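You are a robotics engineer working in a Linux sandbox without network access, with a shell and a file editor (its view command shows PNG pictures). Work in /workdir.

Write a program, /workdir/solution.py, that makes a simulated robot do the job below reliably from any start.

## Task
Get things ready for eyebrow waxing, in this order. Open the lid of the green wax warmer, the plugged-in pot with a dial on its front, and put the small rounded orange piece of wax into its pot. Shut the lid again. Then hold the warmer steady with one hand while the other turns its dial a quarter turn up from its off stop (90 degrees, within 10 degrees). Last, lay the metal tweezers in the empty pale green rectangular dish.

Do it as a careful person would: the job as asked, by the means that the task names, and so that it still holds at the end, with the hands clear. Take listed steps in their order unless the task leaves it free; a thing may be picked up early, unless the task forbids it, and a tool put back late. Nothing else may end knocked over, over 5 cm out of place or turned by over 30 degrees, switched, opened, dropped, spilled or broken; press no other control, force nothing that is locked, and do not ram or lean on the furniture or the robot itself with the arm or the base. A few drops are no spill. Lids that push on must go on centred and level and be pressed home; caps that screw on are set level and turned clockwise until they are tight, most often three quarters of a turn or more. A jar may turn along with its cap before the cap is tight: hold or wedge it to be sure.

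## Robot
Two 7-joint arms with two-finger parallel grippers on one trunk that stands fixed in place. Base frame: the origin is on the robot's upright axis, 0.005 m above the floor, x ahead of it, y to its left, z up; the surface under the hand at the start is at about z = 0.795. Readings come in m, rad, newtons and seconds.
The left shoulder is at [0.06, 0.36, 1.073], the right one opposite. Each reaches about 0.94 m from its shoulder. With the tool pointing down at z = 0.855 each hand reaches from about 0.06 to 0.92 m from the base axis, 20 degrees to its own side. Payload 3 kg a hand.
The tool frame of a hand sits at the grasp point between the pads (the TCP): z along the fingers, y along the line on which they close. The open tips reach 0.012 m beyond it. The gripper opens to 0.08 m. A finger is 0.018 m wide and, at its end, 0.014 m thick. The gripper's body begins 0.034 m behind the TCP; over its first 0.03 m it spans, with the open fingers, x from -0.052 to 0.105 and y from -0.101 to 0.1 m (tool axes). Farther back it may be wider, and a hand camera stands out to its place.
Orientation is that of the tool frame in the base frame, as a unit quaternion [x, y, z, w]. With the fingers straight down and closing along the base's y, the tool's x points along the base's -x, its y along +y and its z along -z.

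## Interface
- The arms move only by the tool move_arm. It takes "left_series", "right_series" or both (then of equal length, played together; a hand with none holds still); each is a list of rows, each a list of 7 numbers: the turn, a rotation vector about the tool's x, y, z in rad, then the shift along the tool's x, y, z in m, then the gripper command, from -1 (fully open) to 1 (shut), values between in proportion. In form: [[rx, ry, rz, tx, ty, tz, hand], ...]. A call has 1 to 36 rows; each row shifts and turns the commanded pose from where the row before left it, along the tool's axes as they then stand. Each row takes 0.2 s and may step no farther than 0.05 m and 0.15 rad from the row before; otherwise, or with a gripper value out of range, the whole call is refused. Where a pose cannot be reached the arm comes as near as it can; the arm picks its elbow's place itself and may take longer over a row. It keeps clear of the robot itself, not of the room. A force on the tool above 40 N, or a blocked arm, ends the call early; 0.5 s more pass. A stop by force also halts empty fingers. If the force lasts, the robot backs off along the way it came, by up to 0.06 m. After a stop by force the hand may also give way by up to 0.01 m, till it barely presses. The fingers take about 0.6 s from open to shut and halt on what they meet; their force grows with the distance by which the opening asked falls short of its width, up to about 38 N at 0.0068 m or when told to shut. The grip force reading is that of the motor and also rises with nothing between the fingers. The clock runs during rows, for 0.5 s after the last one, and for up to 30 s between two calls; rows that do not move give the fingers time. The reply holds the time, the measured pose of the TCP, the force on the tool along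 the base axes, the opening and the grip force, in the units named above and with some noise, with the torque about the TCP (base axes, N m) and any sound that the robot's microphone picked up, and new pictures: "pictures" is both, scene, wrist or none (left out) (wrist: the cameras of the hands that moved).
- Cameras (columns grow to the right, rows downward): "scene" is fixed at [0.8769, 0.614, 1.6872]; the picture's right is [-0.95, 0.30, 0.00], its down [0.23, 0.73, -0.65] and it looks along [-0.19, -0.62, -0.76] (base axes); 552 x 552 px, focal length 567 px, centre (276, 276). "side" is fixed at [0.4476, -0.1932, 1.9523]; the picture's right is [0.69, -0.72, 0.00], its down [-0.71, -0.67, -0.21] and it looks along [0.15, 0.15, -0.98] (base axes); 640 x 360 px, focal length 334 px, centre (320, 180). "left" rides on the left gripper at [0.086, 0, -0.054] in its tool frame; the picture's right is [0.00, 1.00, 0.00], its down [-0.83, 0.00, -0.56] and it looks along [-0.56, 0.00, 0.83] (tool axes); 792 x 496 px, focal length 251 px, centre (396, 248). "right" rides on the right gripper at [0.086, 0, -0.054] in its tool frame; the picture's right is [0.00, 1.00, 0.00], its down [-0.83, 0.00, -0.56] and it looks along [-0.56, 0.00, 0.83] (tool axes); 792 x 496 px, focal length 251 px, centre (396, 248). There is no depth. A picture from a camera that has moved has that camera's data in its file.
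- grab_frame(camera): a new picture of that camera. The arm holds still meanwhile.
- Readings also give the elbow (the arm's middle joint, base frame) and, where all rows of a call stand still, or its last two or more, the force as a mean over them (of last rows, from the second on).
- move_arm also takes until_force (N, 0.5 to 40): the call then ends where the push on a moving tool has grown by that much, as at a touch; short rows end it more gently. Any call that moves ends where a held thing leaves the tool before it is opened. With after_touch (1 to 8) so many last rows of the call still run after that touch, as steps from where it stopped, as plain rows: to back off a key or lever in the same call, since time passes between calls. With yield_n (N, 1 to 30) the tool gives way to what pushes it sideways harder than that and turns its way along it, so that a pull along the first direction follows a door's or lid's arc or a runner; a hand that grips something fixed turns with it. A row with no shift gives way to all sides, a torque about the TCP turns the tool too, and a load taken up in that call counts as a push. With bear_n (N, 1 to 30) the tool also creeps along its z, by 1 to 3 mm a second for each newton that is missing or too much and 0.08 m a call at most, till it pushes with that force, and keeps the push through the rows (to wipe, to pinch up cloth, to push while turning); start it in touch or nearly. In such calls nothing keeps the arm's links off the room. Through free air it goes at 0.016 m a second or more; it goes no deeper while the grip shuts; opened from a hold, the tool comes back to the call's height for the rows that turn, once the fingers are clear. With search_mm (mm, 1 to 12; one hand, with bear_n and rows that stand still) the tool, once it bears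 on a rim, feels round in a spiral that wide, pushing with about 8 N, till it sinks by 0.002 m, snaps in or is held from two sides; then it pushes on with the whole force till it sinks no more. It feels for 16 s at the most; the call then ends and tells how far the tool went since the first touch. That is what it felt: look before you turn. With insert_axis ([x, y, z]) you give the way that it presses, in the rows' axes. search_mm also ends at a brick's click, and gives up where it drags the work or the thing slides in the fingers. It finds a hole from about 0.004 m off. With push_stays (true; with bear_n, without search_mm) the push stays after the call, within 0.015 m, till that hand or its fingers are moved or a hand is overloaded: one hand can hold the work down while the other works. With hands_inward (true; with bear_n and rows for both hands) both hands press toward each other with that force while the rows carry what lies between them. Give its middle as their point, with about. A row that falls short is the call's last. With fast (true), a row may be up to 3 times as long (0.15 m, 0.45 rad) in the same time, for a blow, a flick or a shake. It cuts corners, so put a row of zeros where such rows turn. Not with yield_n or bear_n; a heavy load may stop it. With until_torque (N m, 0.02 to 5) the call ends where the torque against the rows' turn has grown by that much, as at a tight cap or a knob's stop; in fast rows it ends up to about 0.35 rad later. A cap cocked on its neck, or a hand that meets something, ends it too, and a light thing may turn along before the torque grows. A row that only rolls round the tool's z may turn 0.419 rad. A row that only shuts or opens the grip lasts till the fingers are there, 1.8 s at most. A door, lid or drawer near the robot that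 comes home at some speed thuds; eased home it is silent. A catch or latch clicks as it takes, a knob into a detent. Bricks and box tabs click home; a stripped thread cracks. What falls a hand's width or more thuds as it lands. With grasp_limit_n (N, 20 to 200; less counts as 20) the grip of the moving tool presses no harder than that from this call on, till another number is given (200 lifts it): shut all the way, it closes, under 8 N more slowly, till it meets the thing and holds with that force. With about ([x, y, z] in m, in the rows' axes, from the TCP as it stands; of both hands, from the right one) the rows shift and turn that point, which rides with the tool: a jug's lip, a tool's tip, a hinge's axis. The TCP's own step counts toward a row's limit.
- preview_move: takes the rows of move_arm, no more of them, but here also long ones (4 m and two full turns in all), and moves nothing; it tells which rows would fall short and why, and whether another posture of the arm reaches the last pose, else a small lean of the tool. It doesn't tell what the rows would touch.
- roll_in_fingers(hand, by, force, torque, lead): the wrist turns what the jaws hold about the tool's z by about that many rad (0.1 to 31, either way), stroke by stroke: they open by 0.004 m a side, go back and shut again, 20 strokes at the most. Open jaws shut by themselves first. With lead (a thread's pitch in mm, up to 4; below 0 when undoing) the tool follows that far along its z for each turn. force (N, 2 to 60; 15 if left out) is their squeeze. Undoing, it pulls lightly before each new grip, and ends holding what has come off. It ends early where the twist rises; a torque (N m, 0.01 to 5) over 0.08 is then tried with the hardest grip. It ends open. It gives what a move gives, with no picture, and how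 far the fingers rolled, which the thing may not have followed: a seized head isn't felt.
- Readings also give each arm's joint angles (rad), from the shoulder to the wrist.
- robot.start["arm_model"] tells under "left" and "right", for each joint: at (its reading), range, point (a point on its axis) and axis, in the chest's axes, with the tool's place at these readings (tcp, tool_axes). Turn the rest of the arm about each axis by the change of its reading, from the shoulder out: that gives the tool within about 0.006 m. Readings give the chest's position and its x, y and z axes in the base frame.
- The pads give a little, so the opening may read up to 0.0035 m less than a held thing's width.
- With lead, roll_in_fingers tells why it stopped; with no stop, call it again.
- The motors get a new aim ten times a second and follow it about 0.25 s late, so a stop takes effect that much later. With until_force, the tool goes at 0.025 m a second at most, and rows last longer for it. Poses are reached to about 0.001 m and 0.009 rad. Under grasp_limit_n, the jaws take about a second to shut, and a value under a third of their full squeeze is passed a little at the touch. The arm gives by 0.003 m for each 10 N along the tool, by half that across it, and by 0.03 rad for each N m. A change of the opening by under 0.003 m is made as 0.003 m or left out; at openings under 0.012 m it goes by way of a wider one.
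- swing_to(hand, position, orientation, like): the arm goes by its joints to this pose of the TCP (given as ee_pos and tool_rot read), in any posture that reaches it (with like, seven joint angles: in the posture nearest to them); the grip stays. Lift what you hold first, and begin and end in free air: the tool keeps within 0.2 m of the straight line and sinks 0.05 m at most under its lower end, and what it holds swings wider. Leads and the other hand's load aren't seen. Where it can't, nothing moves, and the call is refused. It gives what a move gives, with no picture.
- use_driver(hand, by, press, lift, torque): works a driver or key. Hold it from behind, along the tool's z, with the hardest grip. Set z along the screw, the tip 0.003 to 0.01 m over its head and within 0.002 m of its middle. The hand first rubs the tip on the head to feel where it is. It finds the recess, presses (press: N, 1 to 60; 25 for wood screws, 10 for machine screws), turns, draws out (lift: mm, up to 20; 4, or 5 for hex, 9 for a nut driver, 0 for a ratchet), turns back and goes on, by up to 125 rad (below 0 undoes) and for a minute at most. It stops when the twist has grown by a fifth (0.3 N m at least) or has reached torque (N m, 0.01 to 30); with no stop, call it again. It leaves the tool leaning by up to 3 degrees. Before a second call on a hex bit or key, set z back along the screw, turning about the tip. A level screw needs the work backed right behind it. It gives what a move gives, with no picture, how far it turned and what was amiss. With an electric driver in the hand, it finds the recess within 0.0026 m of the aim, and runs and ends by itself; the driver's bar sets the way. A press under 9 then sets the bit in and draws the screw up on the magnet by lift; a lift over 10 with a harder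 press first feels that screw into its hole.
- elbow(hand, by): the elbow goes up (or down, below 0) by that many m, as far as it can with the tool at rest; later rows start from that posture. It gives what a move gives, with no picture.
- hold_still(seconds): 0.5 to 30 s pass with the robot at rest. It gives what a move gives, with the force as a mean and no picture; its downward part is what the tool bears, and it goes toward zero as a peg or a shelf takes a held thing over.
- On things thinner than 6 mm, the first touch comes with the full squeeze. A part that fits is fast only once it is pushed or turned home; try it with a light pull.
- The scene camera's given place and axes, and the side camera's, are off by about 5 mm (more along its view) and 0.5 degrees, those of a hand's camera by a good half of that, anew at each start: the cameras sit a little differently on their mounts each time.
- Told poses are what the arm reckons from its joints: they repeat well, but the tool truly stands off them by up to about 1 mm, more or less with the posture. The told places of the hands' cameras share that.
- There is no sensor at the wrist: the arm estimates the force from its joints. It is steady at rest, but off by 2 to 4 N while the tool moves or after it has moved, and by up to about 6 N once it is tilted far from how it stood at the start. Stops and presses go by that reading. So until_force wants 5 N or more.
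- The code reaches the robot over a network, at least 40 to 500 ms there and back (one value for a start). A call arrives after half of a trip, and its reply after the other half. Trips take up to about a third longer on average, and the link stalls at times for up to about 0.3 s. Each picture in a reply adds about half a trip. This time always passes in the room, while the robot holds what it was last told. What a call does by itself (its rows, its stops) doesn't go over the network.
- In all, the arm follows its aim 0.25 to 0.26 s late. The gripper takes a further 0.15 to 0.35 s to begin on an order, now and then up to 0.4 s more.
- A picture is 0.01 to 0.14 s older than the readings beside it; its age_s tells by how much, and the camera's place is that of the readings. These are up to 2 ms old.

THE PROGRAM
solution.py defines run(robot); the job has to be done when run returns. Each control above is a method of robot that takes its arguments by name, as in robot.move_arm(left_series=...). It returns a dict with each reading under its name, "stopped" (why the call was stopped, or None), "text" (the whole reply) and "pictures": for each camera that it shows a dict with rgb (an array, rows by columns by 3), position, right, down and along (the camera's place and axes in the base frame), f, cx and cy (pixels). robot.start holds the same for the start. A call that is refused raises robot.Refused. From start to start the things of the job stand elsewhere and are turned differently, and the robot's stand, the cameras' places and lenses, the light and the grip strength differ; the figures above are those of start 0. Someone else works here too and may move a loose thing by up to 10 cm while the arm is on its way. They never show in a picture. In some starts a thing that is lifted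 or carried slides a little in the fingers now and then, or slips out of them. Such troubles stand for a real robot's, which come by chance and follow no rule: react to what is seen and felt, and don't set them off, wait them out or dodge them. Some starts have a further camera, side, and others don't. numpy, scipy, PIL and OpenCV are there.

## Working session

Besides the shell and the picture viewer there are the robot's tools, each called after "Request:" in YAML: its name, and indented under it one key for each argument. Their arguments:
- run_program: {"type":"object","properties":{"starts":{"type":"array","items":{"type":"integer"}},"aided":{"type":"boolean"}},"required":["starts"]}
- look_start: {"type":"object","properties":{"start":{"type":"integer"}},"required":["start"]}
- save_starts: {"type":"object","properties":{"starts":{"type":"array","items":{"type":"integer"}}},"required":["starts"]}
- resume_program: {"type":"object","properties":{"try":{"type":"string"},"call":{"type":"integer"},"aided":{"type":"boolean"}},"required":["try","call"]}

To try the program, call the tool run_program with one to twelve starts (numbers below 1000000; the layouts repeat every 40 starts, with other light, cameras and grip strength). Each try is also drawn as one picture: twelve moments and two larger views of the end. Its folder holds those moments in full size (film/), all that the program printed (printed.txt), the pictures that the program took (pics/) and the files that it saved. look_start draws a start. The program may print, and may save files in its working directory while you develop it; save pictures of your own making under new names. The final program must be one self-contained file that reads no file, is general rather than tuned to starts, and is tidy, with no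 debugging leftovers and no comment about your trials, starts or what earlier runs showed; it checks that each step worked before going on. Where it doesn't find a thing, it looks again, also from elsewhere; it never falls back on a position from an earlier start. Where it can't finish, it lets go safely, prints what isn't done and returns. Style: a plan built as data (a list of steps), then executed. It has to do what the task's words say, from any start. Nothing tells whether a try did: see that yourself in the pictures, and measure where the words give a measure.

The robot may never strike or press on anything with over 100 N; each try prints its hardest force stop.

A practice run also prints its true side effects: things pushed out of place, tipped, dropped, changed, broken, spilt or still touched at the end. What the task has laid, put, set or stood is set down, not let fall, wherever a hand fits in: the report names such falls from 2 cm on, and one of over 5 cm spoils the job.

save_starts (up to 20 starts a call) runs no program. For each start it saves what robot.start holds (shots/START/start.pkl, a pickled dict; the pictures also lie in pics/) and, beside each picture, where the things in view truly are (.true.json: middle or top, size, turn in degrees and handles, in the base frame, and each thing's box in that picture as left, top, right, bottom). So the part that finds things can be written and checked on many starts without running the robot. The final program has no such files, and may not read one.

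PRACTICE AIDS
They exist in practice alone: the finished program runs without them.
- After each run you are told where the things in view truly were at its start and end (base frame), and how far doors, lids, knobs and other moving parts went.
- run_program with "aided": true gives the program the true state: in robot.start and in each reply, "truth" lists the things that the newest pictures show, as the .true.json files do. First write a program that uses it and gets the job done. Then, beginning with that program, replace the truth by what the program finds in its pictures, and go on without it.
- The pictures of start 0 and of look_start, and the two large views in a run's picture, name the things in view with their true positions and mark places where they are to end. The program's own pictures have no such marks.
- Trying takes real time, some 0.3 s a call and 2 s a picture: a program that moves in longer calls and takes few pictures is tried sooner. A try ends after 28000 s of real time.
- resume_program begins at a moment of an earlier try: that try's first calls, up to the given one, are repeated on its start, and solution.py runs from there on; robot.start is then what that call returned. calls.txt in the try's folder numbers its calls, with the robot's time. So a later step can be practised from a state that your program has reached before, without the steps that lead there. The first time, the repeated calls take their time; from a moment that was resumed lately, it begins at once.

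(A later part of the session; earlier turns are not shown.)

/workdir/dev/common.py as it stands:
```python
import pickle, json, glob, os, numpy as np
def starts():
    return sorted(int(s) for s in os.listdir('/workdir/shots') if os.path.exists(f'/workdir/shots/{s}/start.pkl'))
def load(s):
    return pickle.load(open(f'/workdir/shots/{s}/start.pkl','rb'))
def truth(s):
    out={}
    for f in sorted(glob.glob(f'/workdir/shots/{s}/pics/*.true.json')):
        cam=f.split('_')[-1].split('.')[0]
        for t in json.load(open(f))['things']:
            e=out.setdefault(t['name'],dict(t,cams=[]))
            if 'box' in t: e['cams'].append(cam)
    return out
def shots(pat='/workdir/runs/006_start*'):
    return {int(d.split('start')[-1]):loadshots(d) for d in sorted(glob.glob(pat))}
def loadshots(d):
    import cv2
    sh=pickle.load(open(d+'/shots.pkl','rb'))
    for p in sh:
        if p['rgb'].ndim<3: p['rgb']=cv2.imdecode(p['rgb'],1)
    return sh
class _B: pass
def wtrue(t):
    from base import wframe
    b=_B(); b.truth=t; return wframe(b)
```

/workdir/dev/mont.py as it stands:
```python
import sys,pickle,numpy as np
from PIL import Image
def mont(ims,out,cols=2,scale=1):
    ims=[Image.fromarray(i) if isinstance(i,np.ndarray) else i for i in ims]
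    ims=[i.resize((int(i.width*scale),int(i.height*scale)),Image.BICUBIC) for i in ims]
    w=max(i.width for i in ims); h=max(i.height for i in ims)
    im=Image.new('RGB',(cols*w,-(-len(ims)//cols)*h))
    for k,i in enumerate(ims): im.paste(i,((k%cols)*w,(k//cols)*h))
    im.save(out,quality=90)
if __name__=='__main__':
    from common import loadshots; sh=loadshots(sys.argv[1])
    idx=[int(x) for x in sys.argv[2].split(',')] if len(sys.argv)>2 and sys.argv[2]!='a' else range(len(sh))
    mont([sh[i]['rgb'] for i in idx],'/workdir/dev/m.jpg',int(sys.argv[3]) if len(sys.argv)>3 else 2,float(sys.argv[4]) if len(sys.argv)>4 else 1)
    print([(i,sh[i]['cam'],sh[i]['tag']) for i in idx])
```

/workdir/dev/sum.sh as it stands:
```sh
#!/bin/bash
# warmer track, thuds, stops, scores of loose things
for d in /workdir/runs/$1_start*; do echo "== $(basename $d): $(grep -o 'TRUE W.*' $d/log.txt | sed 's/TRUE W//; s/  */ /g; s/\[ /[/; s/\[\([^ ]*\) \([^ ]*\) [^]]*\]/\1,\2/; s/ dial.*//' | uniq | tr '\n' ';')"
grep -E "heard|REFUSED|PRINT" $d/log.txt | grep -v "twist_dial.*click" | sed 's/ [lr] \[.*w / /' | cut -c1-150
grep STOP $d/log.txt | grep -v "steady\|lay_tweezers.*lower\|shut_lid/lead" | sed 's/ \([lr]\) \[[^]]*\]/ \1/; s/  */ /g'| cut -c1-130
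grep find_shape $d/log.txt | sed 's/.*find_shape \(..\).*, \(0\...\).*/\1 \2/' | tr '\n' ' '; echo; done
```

Request:
run_program:
  starts: [200,203,204,213,214,220,225,236]

```text
start 200: the program ran to its end; ended at 295 s after 146 calls; force stops 0; side effects: none; picture: runs/026_start200/film.png
truly, at the start (base frame, m): wax warmer lid middle [0.83, 0.028, 0.917], turned to -0.0 degrees (shut 0.0, open 100.0); wax block middle [0.501, 0.372, 0.818], turned -79.0 degrees; wax warmer middle [0.827, 0.028, 0.858], turned -90.0 degrees; wax warmer dial middle [0.742, 0.039, 0.85], turned to 0.0 degrees (shut 0.0, open 140.0); tweezers middle [0.434, 0.157, 0.812], turned -124.0 degrees; wax dish middle [0.434, -0.334, 0.818], turned 109.0 degrees; makeup mirror head middle [0.85, -0.212, 1.041], turned to 0.0 degrees (shut 0.0, open 40.0); dabber dish middle [0.605, -0.101, 0.899], slid to -0.0 (shut 0.0, open 0.004); nail polish bottle middle [0.944, -0.244, 1.376], turned -86.0 degrees; nail polish bottle middle [0.95, -0.292, 1.376], turned -94.0 degrees; nail polish bottle middle [0.95, -0.34, 1.376], turned -93.0 degrees; polish remover dabber middle [0.605, -0.101, 0.85], turned -90.0 degrees; gel pot lid middle [0.605, -0.211, 0.836], turned -90.0 degrees; nail polish bottle middle [0.948, -0.386, 1.376], turned -89.0 degrees
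truly, at the end (base frame, m): wax warmer lid middle [0.826, 0.03, 0.917], turned to -0.0 degrees (shut 0.0, open 100.0); wax block middle [42.151, 17.34, -99.982], turned -102.0 degrees; wax warmer middle [0.824, 0.03, 0.858], turned -89.0 degrees; wax warmer dial middle [0.738, 0.039, 0.85], turned to 90.0 degrees (shut 0.0, open 140.0); tweezers middle [0.433, -0.334, 0.816], turned -162.0 degrees; wax dish middle [0.434, -0.334, 0.818], turned 109.0 degrees; spare toothbrush head middle [0.599, 0.454, 0.847], turned -90.0 degrees; spare toothbrush head middle [0.599, 0.484, 0.847], turned -90.0 degrees; fifth false fingernail middle [0.604, -0.343, 0.828], turned -90.0 degrees; fourth false fingernail middle [0.604, -0.327, 0.828], turned -90.0 degrees; hot roller middle [0.631, 0.333, 0.84], turned -90.0 degrees; third false fingernail middle [0.604, -0.311, 0.828], turned -90.0 degrees
truly, parts that move: wax warmer lid turns from 0 (shut) to 100 (open) degrees: -0 at the start, -0 to 92.4 on the way, -0 at the end; wax warmer dial turns from 0 (shut) to 140 (open) degrees: 0 at the start, 0 to 90 on the way, 90 at the end; makeup mirror head turns from 0 (shut) to 40 (open) degrees: 0 at the start, 0 to 0 on the way, 0 at the end; dabber dish slides from 0 (shut) to 4 (open) mm: -0 at the start, -0 to -0 on the way, -0 at the end; roller set switch turns from -11 (shut) to 11 (open) degrees: -11 at the start, -11 to -11 on the way, -11 at the end; roller set lid turns from 0 (shut) to 92 (open) degrees: -0 at the start, -0 to -0 on the way, -0 at the end; mirror light button slides from 0 (shut) to 2 (open) mm: -0 at the start, -0 to -0 on the way, -0 at the end; sanitizer start button slides from 0 (shut) to 2 (open) mm: -0 at the start, -0 to -0 on the way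, -0 at the end
Done.

start 203: the program ran to its end; ended at 361 s after 145 calls; force stops 0; side effects: none; picture: runs/026_start203/film.png
truly, at the start (base frame, m): wax warmer lid middle [0.854, 0.025, 0.921], turned to 12.9 degrees (shut 0.0, open 100.0); wax block middle [0.715, 0.067, 0.806], turned 124.0 degrees; wax warmer middle [0.847, 0.025, 0.846], turned -88.0 degrees; wax warmer dial middle [0.761, 0.032, 0.838], turned to 0.0 degrees (shut 0.0, open 140.0); tweezers middle [0.408, -0.062, 0.8], turned 50.0 degrees; wax dish middle [0.488, -0.362, 0.806], turned -133.0 degrees; makeup mirror head middle [0.88, -0.214, 1.029], turned to 0.0 degrees (shut 0.0, open 40.0); hot roller middle [0.641, 0.242, 0.828], turned -88.0 degrees; dabber dish middle [0.631, -0.113, 0.887], slid to -0.0 (shut 0.0, open 0.004); hot roller middle [0.638, 0.322, 0.828], turned -88.0 degrees; hot roller middle [0.686, 0.283, 0.828], turned -88.0 degrees; gel pot lid middle [0.635, -0.223, 0.824], turned -88.0 degrees; polish remover dabber middle [0.631, -0.113, 0.838], turned -88.0 degrees; hot roller middle [0.683, 0.363, 0.828], turned -88.0 degrees; first false fingernail middle [0.637, -0.291, 0.817], turned -88.0 degrees; second false fingernail middle [0.638, -0.307, 0.817], turned -88.0 degrees
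truly, at the end (base frame, m): wax warmer lid middle [0.852, 0.028, 0.905], turned to -0.0 degrees (shut 0.0, open 100.0); wax block middle [41.388, 19.098, -99.994], turned 114.0 degrees; wax warmer middle [0.849, 0.027, 0.846], turned -87.0 degrees; wax warmer dial middle [0.763, 0.033, 0.838], turned to 88.7 degrees (shut 0.0, open 140.0); tweezers middle [0.488, -0.361, 0.804], turned 138.0 degrees; wax dish middle [0.488, -0.362, 0.806], turned -133.0 degrees; spare toothbrush head middle [0.599, 0.471, 0.835], turned -88.0 degrees; spare toothbrush head middle [0.6, 0.441, 0.835], turned -88.0 degrees
truly, parts that move: wax warmer lid turns from 0 (shut) to 100 (open) degrees: 12.9 at the start, -0 to 93.4 on the way, -0 at the end; wax warmer dial turns from 0 (shut) to 140 (open) degrees: 0 at the start, 0 to 88.8 on the way, 88.7 at the end; makeup mirror head turns from 0 (shut) to 40 (open) degrees: 0 at the start, 0 to 0 on the way, 0 at the end; dabber dish slides from 0 (shut) to 4 (open) mm: -0 at the start, -0 to -0 on the way, -0 at the end; roller set switch turns from -11 (shut) to 11 (open) degrees: -11 at the start, -11 to -11 on the way, -11 at the end; roller set lid turns from 0 (shut) to 92 (open) degrees: -0 at the start, -0 to -0 on the way, -0 at the end; mirror light button slides from 0 (shut) to 2 (open) mm: -0 at the start, -0 to -0 on the way, -0 at the end; nail care drawer slides from 0 (shut) to 425 (open) mm: 0 at the start, 0 to 0 on the way, 0 at the end
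Done.

start 204: the program ran to its end; ended at 321 s after 152 calls; force stops 0; side effects: none; picture: runs/026_start204/film.png
truly, at the start (base frame, m): wax warmer lid middle [0.864, -0.012, 0.924], turned to 16.8 degrees (shut 0.0, open 100.0); wax block middle [0.367, 0.198, 0.805], turned 159.0 degrees; wax warmer middle [0.857, -0.012, 0.845], turned -87.0 degrees; wax warmer dial middle [0.77, -0.007, 0.837], turned to 0.0 degrees (shut 0.0, open 140.0); tweezers middle [0.4, 0.101, 0.799], turned -174.0 degrees; wax dish middle [0.487, -0.158, 0.805], turned -112.0 degrees; dabber dish middle [0.642, -0.154, 0.886], slid to -0.0 (shut 0.0, open 0.004); makeup mirror head middle [0.893, -0.251, 1.028], turned to 0.0 degrees (shut 0.0, open 40.0); polish remover dabber middle [0.642, -0.154, 0.838], turned -87.0 degrees; gel pot lid middle [0.648, -0.264, 0.823], turned -87.0 degrees; gel polish pot middle [0.648, -0.264, 0.807], turned -87.0 degrees; first false fingernail middle [0.652, -0.332, 0.816], turned -87.0 degrees; second false fingernail middle [0.653, -0.348, 0.816], turned -87.0 degrees; first false fingernail middle [0.702, -0.329, 0.816], turned -87.0 degrees; third false fingernail middle [0.653, -0.364, 0.816], turned -87.0 degrees; second false fingernail middle [0.703, -0.345, 0.816], turned -87.0 degrees
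truly, at the end (base frame, m): wax warmer lid middle [0.867, -0.013, 0.905], turned to -0.0 degrees (shut 0.0, open 100.0); wax block middle [41.087, 19.707, -99.995], turned 162.0 degrees; wax warmer middle [0.864, -0.013, 0.845], turned -86.0 degrees; wax warmer dial middle [0.778, -0.008, 0.837], turned to 90.0 degrees (shut 0.0, open 140.0); tweezers middle [0.486, -0.157, 0.803], turned 160.0 degrees; wax dish middle [0.487, -0.158, 0.805], turned -112.0 degrees; spare toothbrush head middle [0.601, 0.43, 0.834], turned -87.0 degrees; spare toothbrush head middle [0.603, 0.4, 0.834], turned -87.0 degrees
truly, parts that move: wax warmer lid turns from 0 (shut) to 100 (open) degrees: 16.8 at the start, -0 to 89.3 on the way, -0 at the end; wax warmer dial turns from 0 (shut) to 140 (open) degrees: 0 at the start, 0 to 90 on the way, 90 at the end; dabber dish slides from 0 (shut) to 4 (open) mm: -0 at the start, -0 to -0 on the way, -0 at the end; makeup mirror head turns from 0 (shut) to 40 (open) degrees: 0 at the start, 0 to 0 on the way, 0 at the end; mirror light button slides from 0 (shut) to 2 (open) mm: -0 at the start, -0 to -0 on the way, -0 at the end; roller set switch turns from -11 (shut) to 11 (open) degrees: -11 at the start, -11 to -11 on the way, -11 at the end; roller set lid turns from 0 (shut) to 92 (open) degrees: -0 at the start, -0 to -0 on the way, -0 at the end; nail care drawer slides from 0 (shut) to 425 (open) mm: 0 at the start, 0 to 0 on the way, 0 at the end
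Done.

start 213: the program ran to its end; ended at 313 s after 146 calls; force stops 0; side effects: none; picture: runs/026_start213/film.png
truly, at the start (base frame, m): wax warmer lid middle [0.815, -0.082, 0.931], turned to 14.9 degrees (shut 0.0, open 100.0); wax block middle [0.516, 0.102, 0.814], turned -114.0 degrees; wax warmer middle [0.808, -0.082, 0.854], turned -92.0 degrees; wax warmer dial middle [0.723, -0.069, 0.846], turned to 0.0 degrees (shut 0.0, open 140.0); tweezers middle [0.413, -0.189, 0.808], turned -148.0 degrees; wax dish middle [0.4, -0.331, 0.814], turned -33.0 degrees; dabber dish middle [0.583, -0.205, 0.895], slid to -0.0 (shut 0.0, open 0.004); makeup mirror head middle [0.824, -0.323, 1.037], turned to 0.0 degrees (shut 0.0, open 40.0); gel pot lid middle [0.579, -0.315, 0.832], turned -92.0 degrees; first false fingernail middle [0.577, -0.383, 0.825], turned -92.0 degrees; second false fingernail middle [0.576, -0.399, 0.825], turned -92.0 degrees; hot roller middle [0.617, 0.148, 0.836], turned -92.0 degrees; third false fingernail middle [0.576, -0.415, 0.825], turned -92.0 degrees; fourth false fingernail middle [0.575, -0.431, 0.825], turned -92.0 degrees; fifth false fingernail middle [0.575, -0.447, 0.825], turned -92.0 degrees; first false fingernail middle [0.627, -0.385, 0.825], turned -92.0 degrees
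truly, at the end (base frame, m): wax warmer lid middle [0.809, -0.08, 0.914], turned to -0.0 degrees (shut 0.0, open 100.0); wax block middle [42.567, 16.15, -99.986], turned -114.0 degrees; wax warmer middle [0.806, -0.08, 0.854], turned -91.0 degrees; wax warmer dial middle [0.72, -0.068, 0.846], turned to 87.8 degrees (shut 0.0, open 140.0); tweezers middle [0.4, -0.328, 0.812], turned 55.0 degrees; wax dish middle [0.401, -0.329, 0.814], turned -34.0 degrees; fan timer dial middle [0.154, -0.784, 1.2], turned to 0.0 degrees (shut 0.0, open 270.0); fifth false fingernail middle [0.575, -0.447, 0.825], turned -92.0 degrees; fourth false fingernail middle [0.575, -0.431, 0.825], turned -92.0 degrees; spare toothbrush head middle [0.591, 0.38, 0.843], turned -92.0 degrees; third false fingernail middle [0.576, -0.415, 0.825], turned -92.0 degrees; second false fingernail middle [0.576, -0.399, 0.825], turned -92.0 degrees; first false fingernail middle [0.577, -0.383, 0.825], turned -92.0 degrees; spare toothbrush head middle [0.59, 0.35, 0.843], turned -92.0 degrees; press-on nail stand middle [0.576, -0.415, 0.814], turned -92.0 degrees; gel pot lid middle [0.579, -0.315, 0.832], turned -92.0 degrees
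truly, parts that move: wax warmer lid turns from 0 (shut) to 100 (open) degrees: 14.9 at the start, -0 to 93.3 on the way, -0 at the end; wax warmer dial turns from 0 (shut) to 140 (open) degrees: 0 at the start, 0 to 87.8 on the way, 87.8 at the end; dabber dish slides from 0 (shut) to 4 (open) mm: -0 at the start, -0 to -0 on the way, -0 at the end; makeup mirror head turns from 0 (shut) to 40 (open) degrees: 0 at the start, 0 to 0 on the way, 0 at the end; mirror light button slides from 0 (shut) to 2 (open) mm: -0 at the start, -0 to -0 on the way, -0 at the end; roller set switch turns from -11 (shut) to 11 (open) degrees: -11 at the start, -11 to -11 on the way, -11 at the end; roller set lid turns from 0 (shut) to 92 (open) degrees: -0 at the start, -0 to -0 on the way, -0 at the end; nail care drawer slides from 0 (shut) to 425 (open) mm: 67.4 at the start, 67.4 to 67.4 on the way, 67.4 at the end
Done.

start 214: the program ran to its end; ended at 300 s after 150 calls; force stops 0; side effects: none; picture: runs/026_start214/film.png
truly, at the start (base frame, m): wax warmer lid middle [0.789, -0.043, 0.915], turned to 6.4 degrees (shut 0.0, open 100.0); wax block middle [0.302, 0.125, 0.808], turned 152.0 degrees; wax warmer middle [0.785, -0.043, 0.848], turned -92.0 degrees; wax warmer dial middle [0.699, -0.031, 0.84], turned to 0.0 degrees (shut 0.0, open 140.0); tweezers middle [0.489, -0.037, 0.802], turned -110.0 degrees; wax dish middle [0.354, -0.378, 0.808], turned -157.0 degrees; dabber dish middle [0.56, -0.167, 0.889], slid to -0.0 (shut 0.0, open 0.004); hot roller middle [0.593, 0.186, 0.83], turned -92.0 degrees; roller set lid middle [0.796, 0.246, 0.889], turned to -0.0 degrees (shut 0.0, open 92.0); makeup mirror head middle [0.802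, -0.284, 1.031], turned to 0.0 degrees (shut 0.0, open 40.0); hot roller middle [0.641, 0.225, 0.83], turned -92.0 degrees; hot roller middle [0.595, 0.266, 0.83], turned -92.0 degrees; gel pot lid middle [0.557, -0.277, 0.826], turned -92.0 degrees; hot roller middle [0.643, 0.305, 0.83], turned -92.0 degrees; roller set switch middle [0.717, 0.179, 0.819], turned to -11.0 degrees (shut -11.0, open 11.0); polish remover dabber middle [0.56, -0.167, 0.84], turned -92.0 degrees
truly, at the end (base frame, m): wax warmer lid middle [0.782, -0.042, 0.907], turned to -0.0 degrees (shut 0.0, open 100.0); wax block middle [42.477, 16.361, -99.992], turned 107.0 degrees; wax warmer middle [0.779, -0.042, 0.848], turned -90.0 degrees; wax warmer dial middle [0.693, -0.031, 0.84], turned to 90.5 degrees (shut 0.0, open 140.0); tweezers middle [0.356, -0.38, 0.806], turned 86.0 degrees; wax dish middle [0.354, -0.376, 0.808], turned -158.0 degrees; third false fingernail middle [0.554, -0.377, 0.818], turned -92.0 degrees; fourth false fingernail middle [0.554, -0.393, 0.818], turned -92.0 degrees; second false fingernail middle [0.555, -0.361, 0.818], turned -92.0 degrees; fifth false fingernail middle [0.553, -0.409, 0.818], turned -92.0 degrees; first false fingernail middle [0.555, -0.345, 0.818], turned -92.0 degrees; press-on nail stand middle [0.554, -0.377, 0.808], turned -92.0 degrees; gel pot lid middle [0.557, -0.277, 0.826], turned -92.0 degrees; gel polish pot middle [0.557, -0.277, 0.81], turned -92.0 degrees; third false fingernail middle [0.604, -0.378, 0.818], turned -92.0 degrees; fourth false fingernail middle [0.604, -0.394, 0.818], turned -92.0 degrees
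truly, parts that move: wax warmer lid turns from 0 (shut) to 100 (open) degrees: 6.4 at the start, -0 to 92.6 on the way, -0 at the end; wax warmer dial turns from 0 (shut) to 140 (open) degrees: 0 at the start, 0 to 90.5 on the way, 90.5 at the end; dabber dish slides from 0 (shut) to 4 (open) mm: -0 at the start, -0 to -0 on the way, -0 at the end; roller set lid turns from 0 (shut) to 92 (open) degrees: -0 at the start, -0 to -0 on the way, -0 at the end; makeup mirror head turns from 0 (shut) to 40 (open) degrees: 0 at the start, 0 to 0 on the way, 0 at the end; roller set switch turns from -11 (shut) to 11 (open) degrees: -11 at the start, -11 to -11 on the way, -11 at the end; mirror light button slides from 0 (shut) to 2 (open) mm: -0 at the start, -0 to -0 on the way, -0 at the end; nail care drawer slides from 0 (shut) to 425 (open) mm: 0 at the start, 0 to 0 on the way, 0 at the end
take the hands away: no free way for the arm
take the hands away: no free way for the arm
take the hands away: no free way for the arm
take the hands away: no free way for the arm
Not done: take the hands away

start 220: the program ran to its end; ended at 353 s after 155 calls; force stops 0; side effects: none; picture: runs/026_start220/film.png
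truly, at the start (base frame, m): wax warmer lid middle [0.836, -0.057, 0.905], turned to -0.0 degrees (shut 0.0, open 100.0); wax block middle [0.463, 0.067, 0.806], turned 130.0 degrees; wax warmer middle [0.833, -0.057, 0.846], turned -94.0 degrees; wax warmer dial middle [0.748, -0.04, 0.838], turned to 0.0 degrees (shut 0.0, open 140.0); tweezers middle [0.491, -0.055, 0.8], turned -172.0 degrees; wax dish middle [0.447, -0.266, 0.806], turned 142.0 degrees; hot roller middle [0.652, 0.182, 0.828], turned -94.0 degrees; hot roller middle [0.658, 0.261, 0.828], turned -94.0 degrees; hot roller middle [0.702, 0.218, 0.828], turned -94.0 degrees; hot roller middle [0.708, 0.298, 0.828], turned -94.0 degrees; roller set lid middle [0.857, 0.232, 0.887], turned to -0.0 degrees (shut 0.0, open 92.0); dabber dish middle [0.603, -0.17, 0.887], slid to -0.0 (shut 0.0, open 0.004); spare toothbrush head middle [0.634, 0.384, 0.835], turned -94.0 degrees; roller set switch middle [0.775, 0.168, 0.818], turned to -11.0 degrees (shut -11.0, open 11.0); spare toothbrush head middle [0.636, 0.414, 0.835], turned -94.0 degrees; makeup mirror head middle [0.839, -0.298, 1.029], turned to 0.0 degrees (shut 0.0, open 40.0)
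truly, at the end (base frame, m): wax warmer lid middle [0.839, -0.056, 0.905], turned to -0.0 degrees (shut 0.0, open 100.0); wax block middle [43.252, 14.365, -99.994], turned 126.0 degrees; wax warmer middle [0.836, -0.056, 0.846], turned -94.0 degrees; wax warmer dial middle [0.751, -0.04, 0.838], turned to 88.4 degrees (shut 0.0, open 140.0); tweezers middle [0.445, -0.265, 0.804], turned -126.0 degrees; wax dish middle [0.447, -0.266, 0.806], turned 142.0 degrees; fan timer dial middle [0.149, -0.73, 1.192], turned to 0.0 degrees (shut 0.0, open 270.0); fifth false fingernail middle [0.584, -0.411, 0.817], turned -94.0 degrees; fourth false fingernail middle [0.586, -0.395, 0.817], turned -94.0 degrees; third false fingernail middle [0.587, -0.379, 0.817], turned -94.0 degrees; second false fingernail middle [0.588, -0.363, 0.817], turned -94.0 degrees; first false fingernail middle [0.589, -0.347, 0.817], turned -94.0 degrees; press-on nail stand middle [0.587, -0.379, 0.806], turned -94.0 degrees; spare toothbrush head middle [0.636, 0.414, 0.835], turned -94.0 degrees; spare toothbrush head middle [0.634, 0.384, 0.835], turned -94.0 degrees; fifth false fingernail middle [0.634, -0.415, 0.817], turned -94.0 degrees
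truly, parts that move: wax warmer lid turns from 0 (shut) to 100 (open) degrees: -0 at the start, -0 to 92.7 on the way, -0 at the end; wax warmer dial turns from 0 (shut) to 140 (open) degrees: 0 at the start, 0 to 88.4 on the way, 88.4 at the end; roller set lid turns from 0 (shut) to 92 (open) degrees: -0 at the start, -0 to -0 on the way, -0 at the end; dabber dish slides from 0 (shut) to 4 (open) mm: -0 at the start, -0 to -0 on the way, -0 at the end; roller set switch turns from -11 (shut) to 11 (open) degrees: -11 at the start, -11 to -11 on the way, -11 at the end; makeup mirror head turns from 0 (shut) to 40 (open) degrees: 0 at the start, 0 to 0 on the way, 0 at the end; mirror light button slides from 0 (shut) to 2 (open) mm: -0 at the start, -0 to -0 on the way, -0 at the end; nail care drawer slides from 0 (shut) to 425 (open) mm: 0 at the start, 0 to 0 on the way, 0 at the end
Done.

start 225: the program ran to its end; ended at 284 s after 150 calls; force stops 0; side effects: none; picture: runs/026_start225/film.png
truly, at the start (base frame, m): wax warmer lid middle [0.851, 0.061, 0.922], turned to 19.3 degrees (shut 0.0, open 100.0); wax block middle [0.507, 0.222, 0.8], turned 150.0 degrees; wax warmer middle [0.842, 0.061, 0.84], turned -86.0 degrees; wax warmer dial middle [0.756, 0.065, 0.832], turned to 0.0 degrees (shut 0.0, open 140.0); tweezers middle [0.47, 0.13, 0.794], turned -75.0 degrees; wax dish middle [0.416, -0.128, 0.8], turned -81.0 degrees; dabber dish middle [0.63, -0.084, 0.881], slid to -0.0 (shut 0.0, open 0.004); gel pot lid middle [0.638, -0.194, 0.818], turned -86.0 degrees; polish remover dabber middle [0.63, -0.084, 0.833], turned -86.0 degrees; first false fingernail middle [0.642, -0.262, 0.811], turned -86.0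 degrees; second false fingernail middle [0.643, -0.278, 0.811], turned -86.0 degrees; gel polish pot middle [0.638, -0.194, 0.802], turned -86.0 degrees; third false fingernail middle [0.644, -0.294, 0.811], turned -86.0 degrees; fourth false fingernail middle [0.646, -0.31, 0.811], turned -86.0 degrees; makeup mirror head middle [0.882, -0.177, 1.023], turned to 0.0 degrees (shut 0.0, open 40.0); hot roller middle [0.628, 0.271, 0.822], turned -86.0 degrees
truly, at the end (base frame, m): wax warmer lid middle [0.844, 0.06, 0.9], turned to -0.0 degrees (shut 0.0, open 100.0); wax block middle [40.752, 20.421, -100.0], turned 144.0 degrees; wax warmer middle [0.842, 0.059, 0.84], turned -85.0 degrees; wax warmer dial middle [0.755, 0.062, 0.832], turned to 91.3 degrees (shut 0.0, open 140.0); tweezers middle [0.418, -0.126, 0.798], turned -173.0 degrees; wax dish middle [0.418, -0.128, 0.8], turned -81.0 degrees; fan timer dial middle [0.262, -0.704, 1.186], turned to 0.0 degrees (shut 0.0, open 270.0); hot roller middle [0.623, 0.35, 0.822], turned -86.0 degrees
truly, parts that move: wax warmer lid turns from 0 (shut) to 100 (open) degrees: 19.3 at the start, -0 to 93.4 on the way, -0 at the end; wax warmer dial turns from 0 (shut) to 140 (open) degrees: 0 at the start, 0 to 91.3 on the way, 91.3 at the end; dabber dish slides from 0 (shut) to 4 (open) mm: -0 at the start, -0 to -0 on the way, -0 at the end; makeup mirror head turns from 0 (shut) to 40 (open) degrees: 0 at the start, 0 to 0 on the way, 0 at the end; roller set switch turns from -11 (shut) to 11 (open) degrees: -11 at the start, -11 to -11 on the way, -11 at the end; roller set lid turns from 0 (shut) to 92 (open) degrees: -0 at the start, -0 to -0 on the way, -0 at the end; mirror light button slides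 from 0 (shut) to 2 (open) mm: -0 at the start, -0 to -0 on the way, -0 at the end; nail care drawer slides from 0 (shut) to 425 (open) mm: 0 at the start, 0 to 0 on the way, 0 at the end
Done.

start 236: the program ran to its end; ended at 324 s after 152 calls; force stops 0; side effects: none; picture: runs/026_start236/film.png
truly, at the start (base frame, m): wax warmer lid middle [0.85, 0.02, 0.928], turned to 18.1 degrees (shut 0.0, open 100.0); wax block middle [0.474, 0.16, 0.807], turned -127.0 degrees; wax warmer middle [0.841, 0.019, 0.847], turned -85.0 degrees; wax warmer dial middle [0.755, 0.022, 0.839], turned to 0.0 degrees (shut 0.0, open 140.0); tweezers middle [0.538, 0.155, 0.801], turned 165.0 degrees; wax dish middle [0.476, -0.267, 0.807], turned 13.0 degrees; dabber dish middle [0.632, -0.13, 0.888], slid to -0.0 (shut 0.0, open 0.004); makeup mirror head middle [0.886, -0.218, 1.03], turned to 0.0 degrees (shut 0.0, open 40.0); polish remover dabber middle [0.632, -0.13, 0.84], turned -85.0 degrees; gel pot lid middle [0.642, -0.239, 0.825], turned -85.0 degrees; first false fingernail middle [0.648, -0.307, 0.818], turned -85.0 degrees; gel polish pot middle [0.642, -0.239, 0.809], turned -85.0 degrees; second false fingernail middle [0.649, -0.323, 0.818], turned -85.0 degrees; hot roller middle [0.617, 0.305, 0.829], turned -85.0 degrees; third false fingernail middle [0.65, -0.339, 0.818], turned -85.0 degrees; spare toothbrush head middle [0.573, 0.422, 0.836], turned -85.0 degrees
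truly, at the end (base frame, m): wax warmer lid middle [0.849, 0.014, 0.907], turned to -0.0 degrees (shut 0.0, open 100.0); wax block middle [40.357, 21.134, -99.993], turned -144.0 degrees; wax warmer middle [0.846, 0.013, 0.847], turned -83.0 degrees; wax warmer dial middle [0.76, 0.013, 0.839], turned to 93.5 degrees (shut 0.0, open 140.0); tweezers middle [0.477, -0.266, 0.805], turned 106.0 degrees; wax dish middle [0.476, -0.267, 0.807], turned 13.0 degrees; spare toothbrush head middle [0.571, 0.452, 0.836], turned -85.0 degrees; spare toothbrush head middle [0.573, 0.422, 0.836], turned -85.0 degrees; hot roller middle [0.617, 0.305, 0.829], turned -85.0 degrees; pacifier middle [0.564, 0.637, 0.821], turned -85.0 degrees
truly, parts that move: wax warmer lid turns from 0 (shut) to 100 (open) degrees: 18.1 at the start, 0 to 92.9 on the way, -0 at the end; wax warmer dial turns from 0 (shut) to 140 (open) degrees: 0 at the start, 0 to 93.5 on the way, 93.5 at the end; dabber dish slides from 0 (shut) to 4 (open) mm: -0 at the start, -0 to -0 on the way, -0 at the end; makeup mirror head turns from 0 (shut) to 40 (open) degrees: 0 at the start, 0 to 0 on the way, 0 at the end; mirror light button slides from 0 (shut) to 2 (open) mm: -0 at the start, -0 to -0 on the way, -0 at the end; roller set switch turns from -11 (shut) to 11 (open) degrees: -11 at the start, -11 to -11 on the way, -11 at the end; roller set lid turns from 0 (shut) to 92 (open) degrees: -0 at the start, -0 to -0 on the way, -0 at the end; nail care drawer slides from 0 (shut) to 425 (open) mm: 0 at the start, 0 to 0 on the way, 0 at the end
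Done.
```

```bash
cd /workdir; dev/sum.sh 026; tail -32 runs/026_start214/log.txt | sed 's/  */ /g' | cut -c1-200
```

```text
== 026_start200: 
PRINT Done.
wa 0.97 wa 0.96 wa 0.96 wa 0.89 di 0.67 tw 0.83 tw 0.85 tw 0.76 di 0.50 di 0.59 tw 0.81 
== 026_start203: 
PRINT Done.
wa 0.96 wa 0.96 wa 0.96 wa 0.92 di 0.74 tw 0.88 tw 0.85 tw 0.69 di 0.61 di 0.58 tw 0.86 
== 026_start204: 
76 146.0 shut_lid/lead_lid/move 0.0298 heard: thud
PRINT Done.
wa 0.97 wa 0.96 wa 0.96 wa 0.91 di 0.76 tw 0.86 tw 0.78 tw 0.79 di 0.69 di 0.66 tw 0.82 
== 026_start213: 
PRINT Done.
wa 0.97 wa 0.95 wa 0.96 wa 0.93 di 0.76 tw 0.85 tw 0.84 tw 0.79 di 0.68 di 0.68 tw 0.66 
== 026_start214: 
75 139.4 shut_lid/lead_lid/move 14 (left hand): the force on the tool changed by as much as  heard: thud
PRINT take the hands away: no free way for the arm
PRINT take the hands away: no free way for the arm
PRINT take the hands away: no free way for the arm
PRINT take the hands away: no free way for the arm
PRINT Not done: take the hands away
wa 0.97 wa 0.97 wa 0.96 wa 0.86 di 0.81 tw 0.77 tw 0.81 tw 0.74 di 0.61 di 0.61 tw 0.65 
== 026_start220: 
PRINT Done.
wa 0.95 wa 0.95 wa 0.95 wa 0.92 di 0.73 tw 0.88 tw 0.87 tw 0.77 di 0.59 di 0.57 tw 0.77 
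== 026_start225: 
PRINT Done.
wa 0.96 wa 0.96 wa 0.96 wa 0.92 di 0.76 tw 0.77 tw 0.75 tw 0.66 di 0.66 di 0.66 tw 0.81 
== 026_start236: 
PRINT Done.
wa 0.95 wa 0.94 wa 0.95 wa 0.88 di 0.74 tw 0.82 tw 0.84 tw 0.81 di 0.66 di 0.58 tw 0.82 
134 269.4 lay_tweezers/take/move l [ 0.506 -0.043 0.834] [-274.3 -5. 35.6] F [-1. -0.5 1.3] w 0.036
135 pic 25 left lay_tweezers/take
 find_shape tweezers (array([ 0.486, -0.037, 0.799, 341. ]), 0.7468596696853638) 0.4s
136 270.9 lay_tweezers/take/lower/move l [ 0.507 -0.044 0.835] [-273.2 -5.4 35.7] F [-0.9 -2.1 1.1] w 0.036
137 274.6 lay_tweezers/take/lower/move l [ 0.507 -0.044 0.811] [-273.8 -5.3 12.2] F [ 1.1 -1.3 1.3] w 0.036 STOP row 15 (left hand): the force on the tool changed by as much as 
138 275.9 lay_tweezers/take/jaws/jaws l [ 0.507 -0.044 0.811] [-273.8 -5.3 12.2] F [ 1.2 -1.4 1.2] w 0.0161
139 277.4 lay_tweezers/take/move l [ 0.508 -0.043 0.87 ] [-273. -4.5 71.6] F [-1.2 -1.3 -1.3] w 0.0161
 rank lay_tweezers/near_thing/go/best 40 62 left cost 3.11 None crowd [0. 0. 0. 0. 0.49] q [ 1. 0.89 0.47 1.14 -0.61 1.18 -1.62] 0.1s
140 281.3 lay_tweezers/near_thing/go/travel/swing l [ 0.306 -0.374 0.945] [-470.2 -338.5 145.9] F [-0.2 0. 0.5] w 0.0161 dq 0.01
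141 pic 26 left lay_tweezers/near_thing
 find_shape dish (array([ 0.354, -0.378, 0.799, 22.5 ]), 0.6164227724075317) 0.6s
 rank lay_tweezers/near_thing/go/best 40 51 left cost 2.87 None crowd [0. 0. 0. 0. 0.57] q [ 1. 0.91 0.48 1.11 -0.62 1.19 -1.63] 0.1s
142 283.3 lay_tweezers/near_thing/go/travel/move l [ 0.307 -0.377 0.943] [-468.8 -341.3 144.5] F [-1.3 0.3 1.2] w 0.0161
143 285.3 lay_tweezers/lower/move l [ 0.334 -0.379 0.842] [-441.8 -342.6 42.8] F [-1.5 0.3 2.3] w 0.0161
144 289.0 lay_tweezers/lower/move l [ 0.335 -0.379 0.816] [-441.2 -342.9 17.6] F [-0.4 -2.4 7.1] w 0.0161
145 290.8 lay_tweezers/release/jaws/jaws l [ 0.335 -0.379 0.816] [-441.6 -342.9 17.6] F [-0.2 -1. 1. ] w 0.0281
146 293.5 lay_tweezers/release/move l [ 0.307 -0.377 0.94 ] [-468.8 -341. 141.6] F [-0.9 -2. 1.1] w 0.0281
147 295.2 lay_tweezers/tweezers_in_dish/jaws/jaws l [ 0.307 -0.377 0.94 ] [-468.8 -341.4 141.4] F [-1.9 -1.7 0.6] w 0.08
148 pic 27 left lay_tweezers/tweezers_in_dish
 find_shape dish (array([ 0.353, -0.377, 0.799, 22.5 ]), 0.6166136264801025) 0.5s
 find_shape tweezers (array([ 0.358, -0.382, 0.803, 173. ]), 0.6589303016662598) 0.3s
 rank clear_hands/park/go/best 1 33 left cost 0.50 None crowd [0. 0. 0. 0. 0.] q [-0.03 -0.74 -0.18 2.45 -0.12 1.42 -0.15] 0.0s
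PRINT take the hands away: no free way for the arm
149 298.1 r [ 0.38 -0.45 1.179] [-395.2 -413.5 379.9] F [0.1 0.6 0.1] w 0.0798
 rank clear_hands/park/go/best 1 33 left cost 0.50 None crowd [0. 0. 0. 0. 0.] q [-0.03 -0.74 -0.18 2.45 -0.12 1.42 -0.15] 0.0s
PRINT take the hands away: no free way for the arm
 rank clear_hands/park/go/best 1 33 left cost 0.50 None crowd [0. 0. 0. 0. 0.] q [-0.03 -0.74 -0.18 2.45 -0.12 1.42 -0.15] 0.0s
PRINT take the hands away: no free way for the arm
150 300.1 r [ 0.38 -0.45 1.179] [-395.2 -413.5 379.9] F [0.1 0.7 0.2] w 0.0798
 rank clear_hands/park/go/best 1 33 left cost 0.50 None crowd [0. 0. 0. 0. 0.] q [-0.03 -0.74 -0.18 2.45 -0.12 1.42 -0.15] 0.0s
PRINT take the hands away: no free way for the arm
PRINT Not done: take the hands away
```

View /workdir/runs/026_start214/film.png

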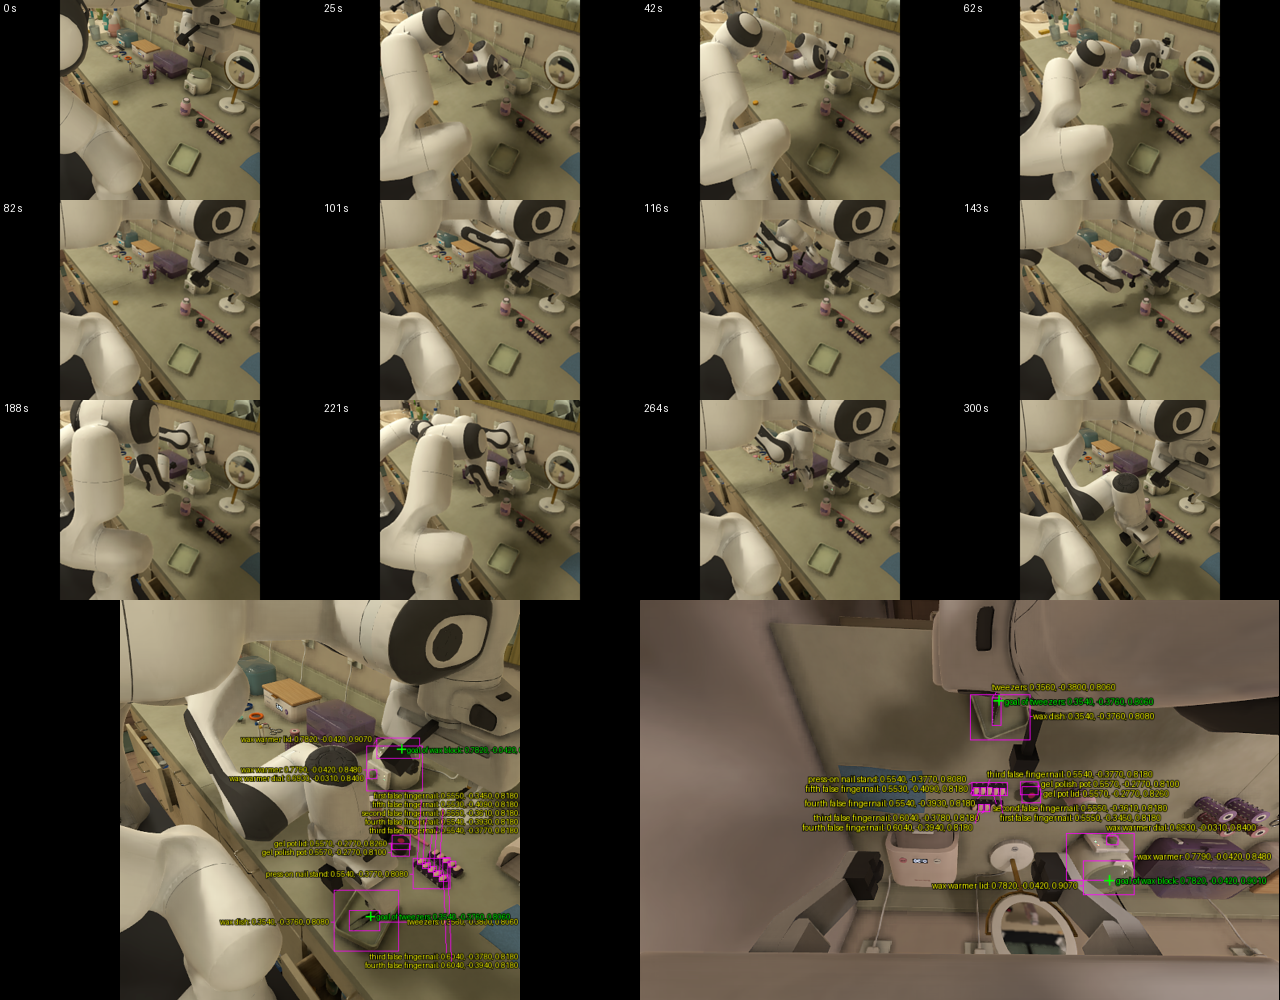

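```bash
cd /workdir/dev && cat mock.py tq.py lib.py
```

```text
from lib import *
import lib
if not os.path.exists('pts.npy'):
    sh=views(loadshots('../runs/008_start22')); v=[p['view'] for p in sh]
    P=np.vstack([stereo_points(v[2],[v[1],v[3]],.76,1.15),stereo_points(v[6],[v[5],v[7]],.76,1.15)])
    np.save('pts.npy',(P-[.833,-.063,.803])@spin(Z,-2.7))
PTS=np.load('pts.npy')
class R:
    class Refused(Exception): pass
def mock(s,cls=None):
    r=R(); r.start=load(s); j=(cls or Mover)(r); T=truth(s); O,Rw,yaw=wtrue(T); j.warmer=np.array([*O,yaw]); j.T=T
    j.clutter=Clutter(place([*O,yaw if yaw<15 else 6],PTS),j.warmer)
    def setq(h,q):
        p,a=j.arms[h].tool(q); j.readings.update({h+'_joint angles':q,h+'_ee_pos':p,h+'_tool_rot':Rotation.from_matrix(a).as_quat()}); return True
    def move(h,way,*a,**k):
        q=j.joints(h)[None]
        for w in way: q,ok=j.arms[h].solve(q,*w)
        return setq(h,q[0]) and ok[0]
    def jaws(h,w,**k): j.readings[h+'_grip_width']=w; return w
    j.swing=setq; j.move=move; j.jaws=jaws
    for h in HANDS: j.park(h)
    return j
def replay(d,k=-1):
    """a job with the clutter of a recorded run, and the warmer as believed at picture k"""
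    sh=views(loadshots('../runs/'+d)); r=R(); r.start=pickle.load(open(f'../runs/{d}/start.pkl','rb'))
    j=mock(12,Job); j.arms={h:Arm(r.start,h) for h in HANDS}; j.readings.update(r.start); it=iter(sh); j.look=lambda h:next(it)['view']; j.clutter=None; j.survey()
    j.warmer=sh[k]['warmer']; j.lid=sh[k]['lid']; j.sh=sh; j.clear_hands(); return j
def hmap(j,balls=()):
    H=j.clutter.height; im=cv2.applyColorMap(np.uint8(np.clip(H/.25,0,1)*255),cv2.COLORMAP_JET)[...,::-1]; im=cv2.resize(im,None,fx=6,fy=6,interpolation=0)
    f=lambda p:tuple(np.int32(((p[:2]-j.clutter.origin[:2])/j.clutter.PITCH+.5)*6)[::-1])
    cv2.circle(im,f(j.warmer),int(.075/.008*6),(0,255,0)); cv2.circle(im,f(place(j.warmer,DIAL_FACE)),6,(0,255,0))
    for p,r in balls: cv2.circle(im,f(p),int(r/.008*6),(255,255,255))
    return im[::-1,::-1][:560,200:1000].copy()
from mock import *
for s in starts():
    j=mock(s,Job); T=j.T; z=j.warmer[2]; out=[]
    P=lambda n,d:np.array([*T[n]['centre'][:2],z,T[n]['yaw']+d])
    pose,dish=P('tweezers',90),P('wax dish',0)
    for h in HANDS:
        for t in j.rank(j.tweezers_options(h,pose),TWEEZERS_OPENING,alone=True)[:1]:
            for l in j.rank(j.dish_options(h,t.detail,dish),TWEEZERS_OPENING,alone=True)[:1]:
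                sk=lambda o,p:round(float(wrap(2*(bearing(-o.way[-1][1][:,0])-p[3]))/2))
                out.append((round(t.cost+l.cost,1).item(),h[0],round(1000*float((t.way[-1][0]-pose[:3])@spin(Z,pose[3])@X)),sk(t,pose),sk(l,dish),round(float(np.degrees(np.arccos(-l.way[-1][1][2,2].clip(-1,1)))))))
    if not out or min(out)[0]>1.6: print(s,*sorted(out))
import glob as _g
for _f in sorted(_g.glob('/workdir/src/[a-y]_*.py')): exec(compile(open(_f).read(),_f,'exec'))
from common import *
from mont import mont
import time,sys
np.set_printoptions(precision=2,suppress=True,linewidth=200)
def draw(rgb,view,ends,box=None,zoom=3,gain=None,col=(255,255,0),pts=None,pad=12):
    px=view.project(ends) if len(ends) else np.zeros((0,2))
    pp=view.project(pts) if pts is not None else np.zeros((0,2))
    al=np.vstack([px,pp])
    if box is None: box=[*np.maximum(al.min(0)-pad,0).astype(int),*(al.max(0)+pad).astype(int)]
    im=rgb[box[1]:box[3],box[0]:box[2]]
    if im.size==0: return np.zeros((50,50,3),np.uint8)
    if zoom>20: zoom=zoom/max(im.shape[:2])
    im=np.clip(im*(gain or 235/max(np.percentile(im,99.5),1)),0,255).astype(np.uint8)
    im=cv2.resize(im,None,fx=zoom,fy=zoom,interpolation=cv2.INTER_CUBIC)
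    f=lambda p:tuple(np.round(((np.clip(p,-999,1999)-box[:2]+.5)*zoom-.5)*8).astype(int))
    for a,b in zip(px[0::2],px[1::2]):
        m=(a+b)/2; d=unit(b-a)*2.5/zoom; cv2.line(im,f(m-d),f(m+d),col,1,cv2.LINE_AA,3)
    for p in pp: cv2.circle(im,f(p),8,(0,255,255),-1,cv2.LINE_AA,3)
    return im
def rawview(p,shift=0):
    ax=np.array([p['right'],p['down'],p['along']],float).T
    return View(p,np.array(p['position'])+ax@(np.zeros(3)+shift),ax)
def views(sh):
    off={}
    for p in sh:
        h=p['cam']
        if h not in HANDS: p['view']=rawview(p); continue
        if h not in off: off[h]=camera_offset(p,*p['pose'][h],p['width'][h])
        p['view']=hand_view(p,off[h],*p['pose'][h],p['width'][h])
    return sh
```

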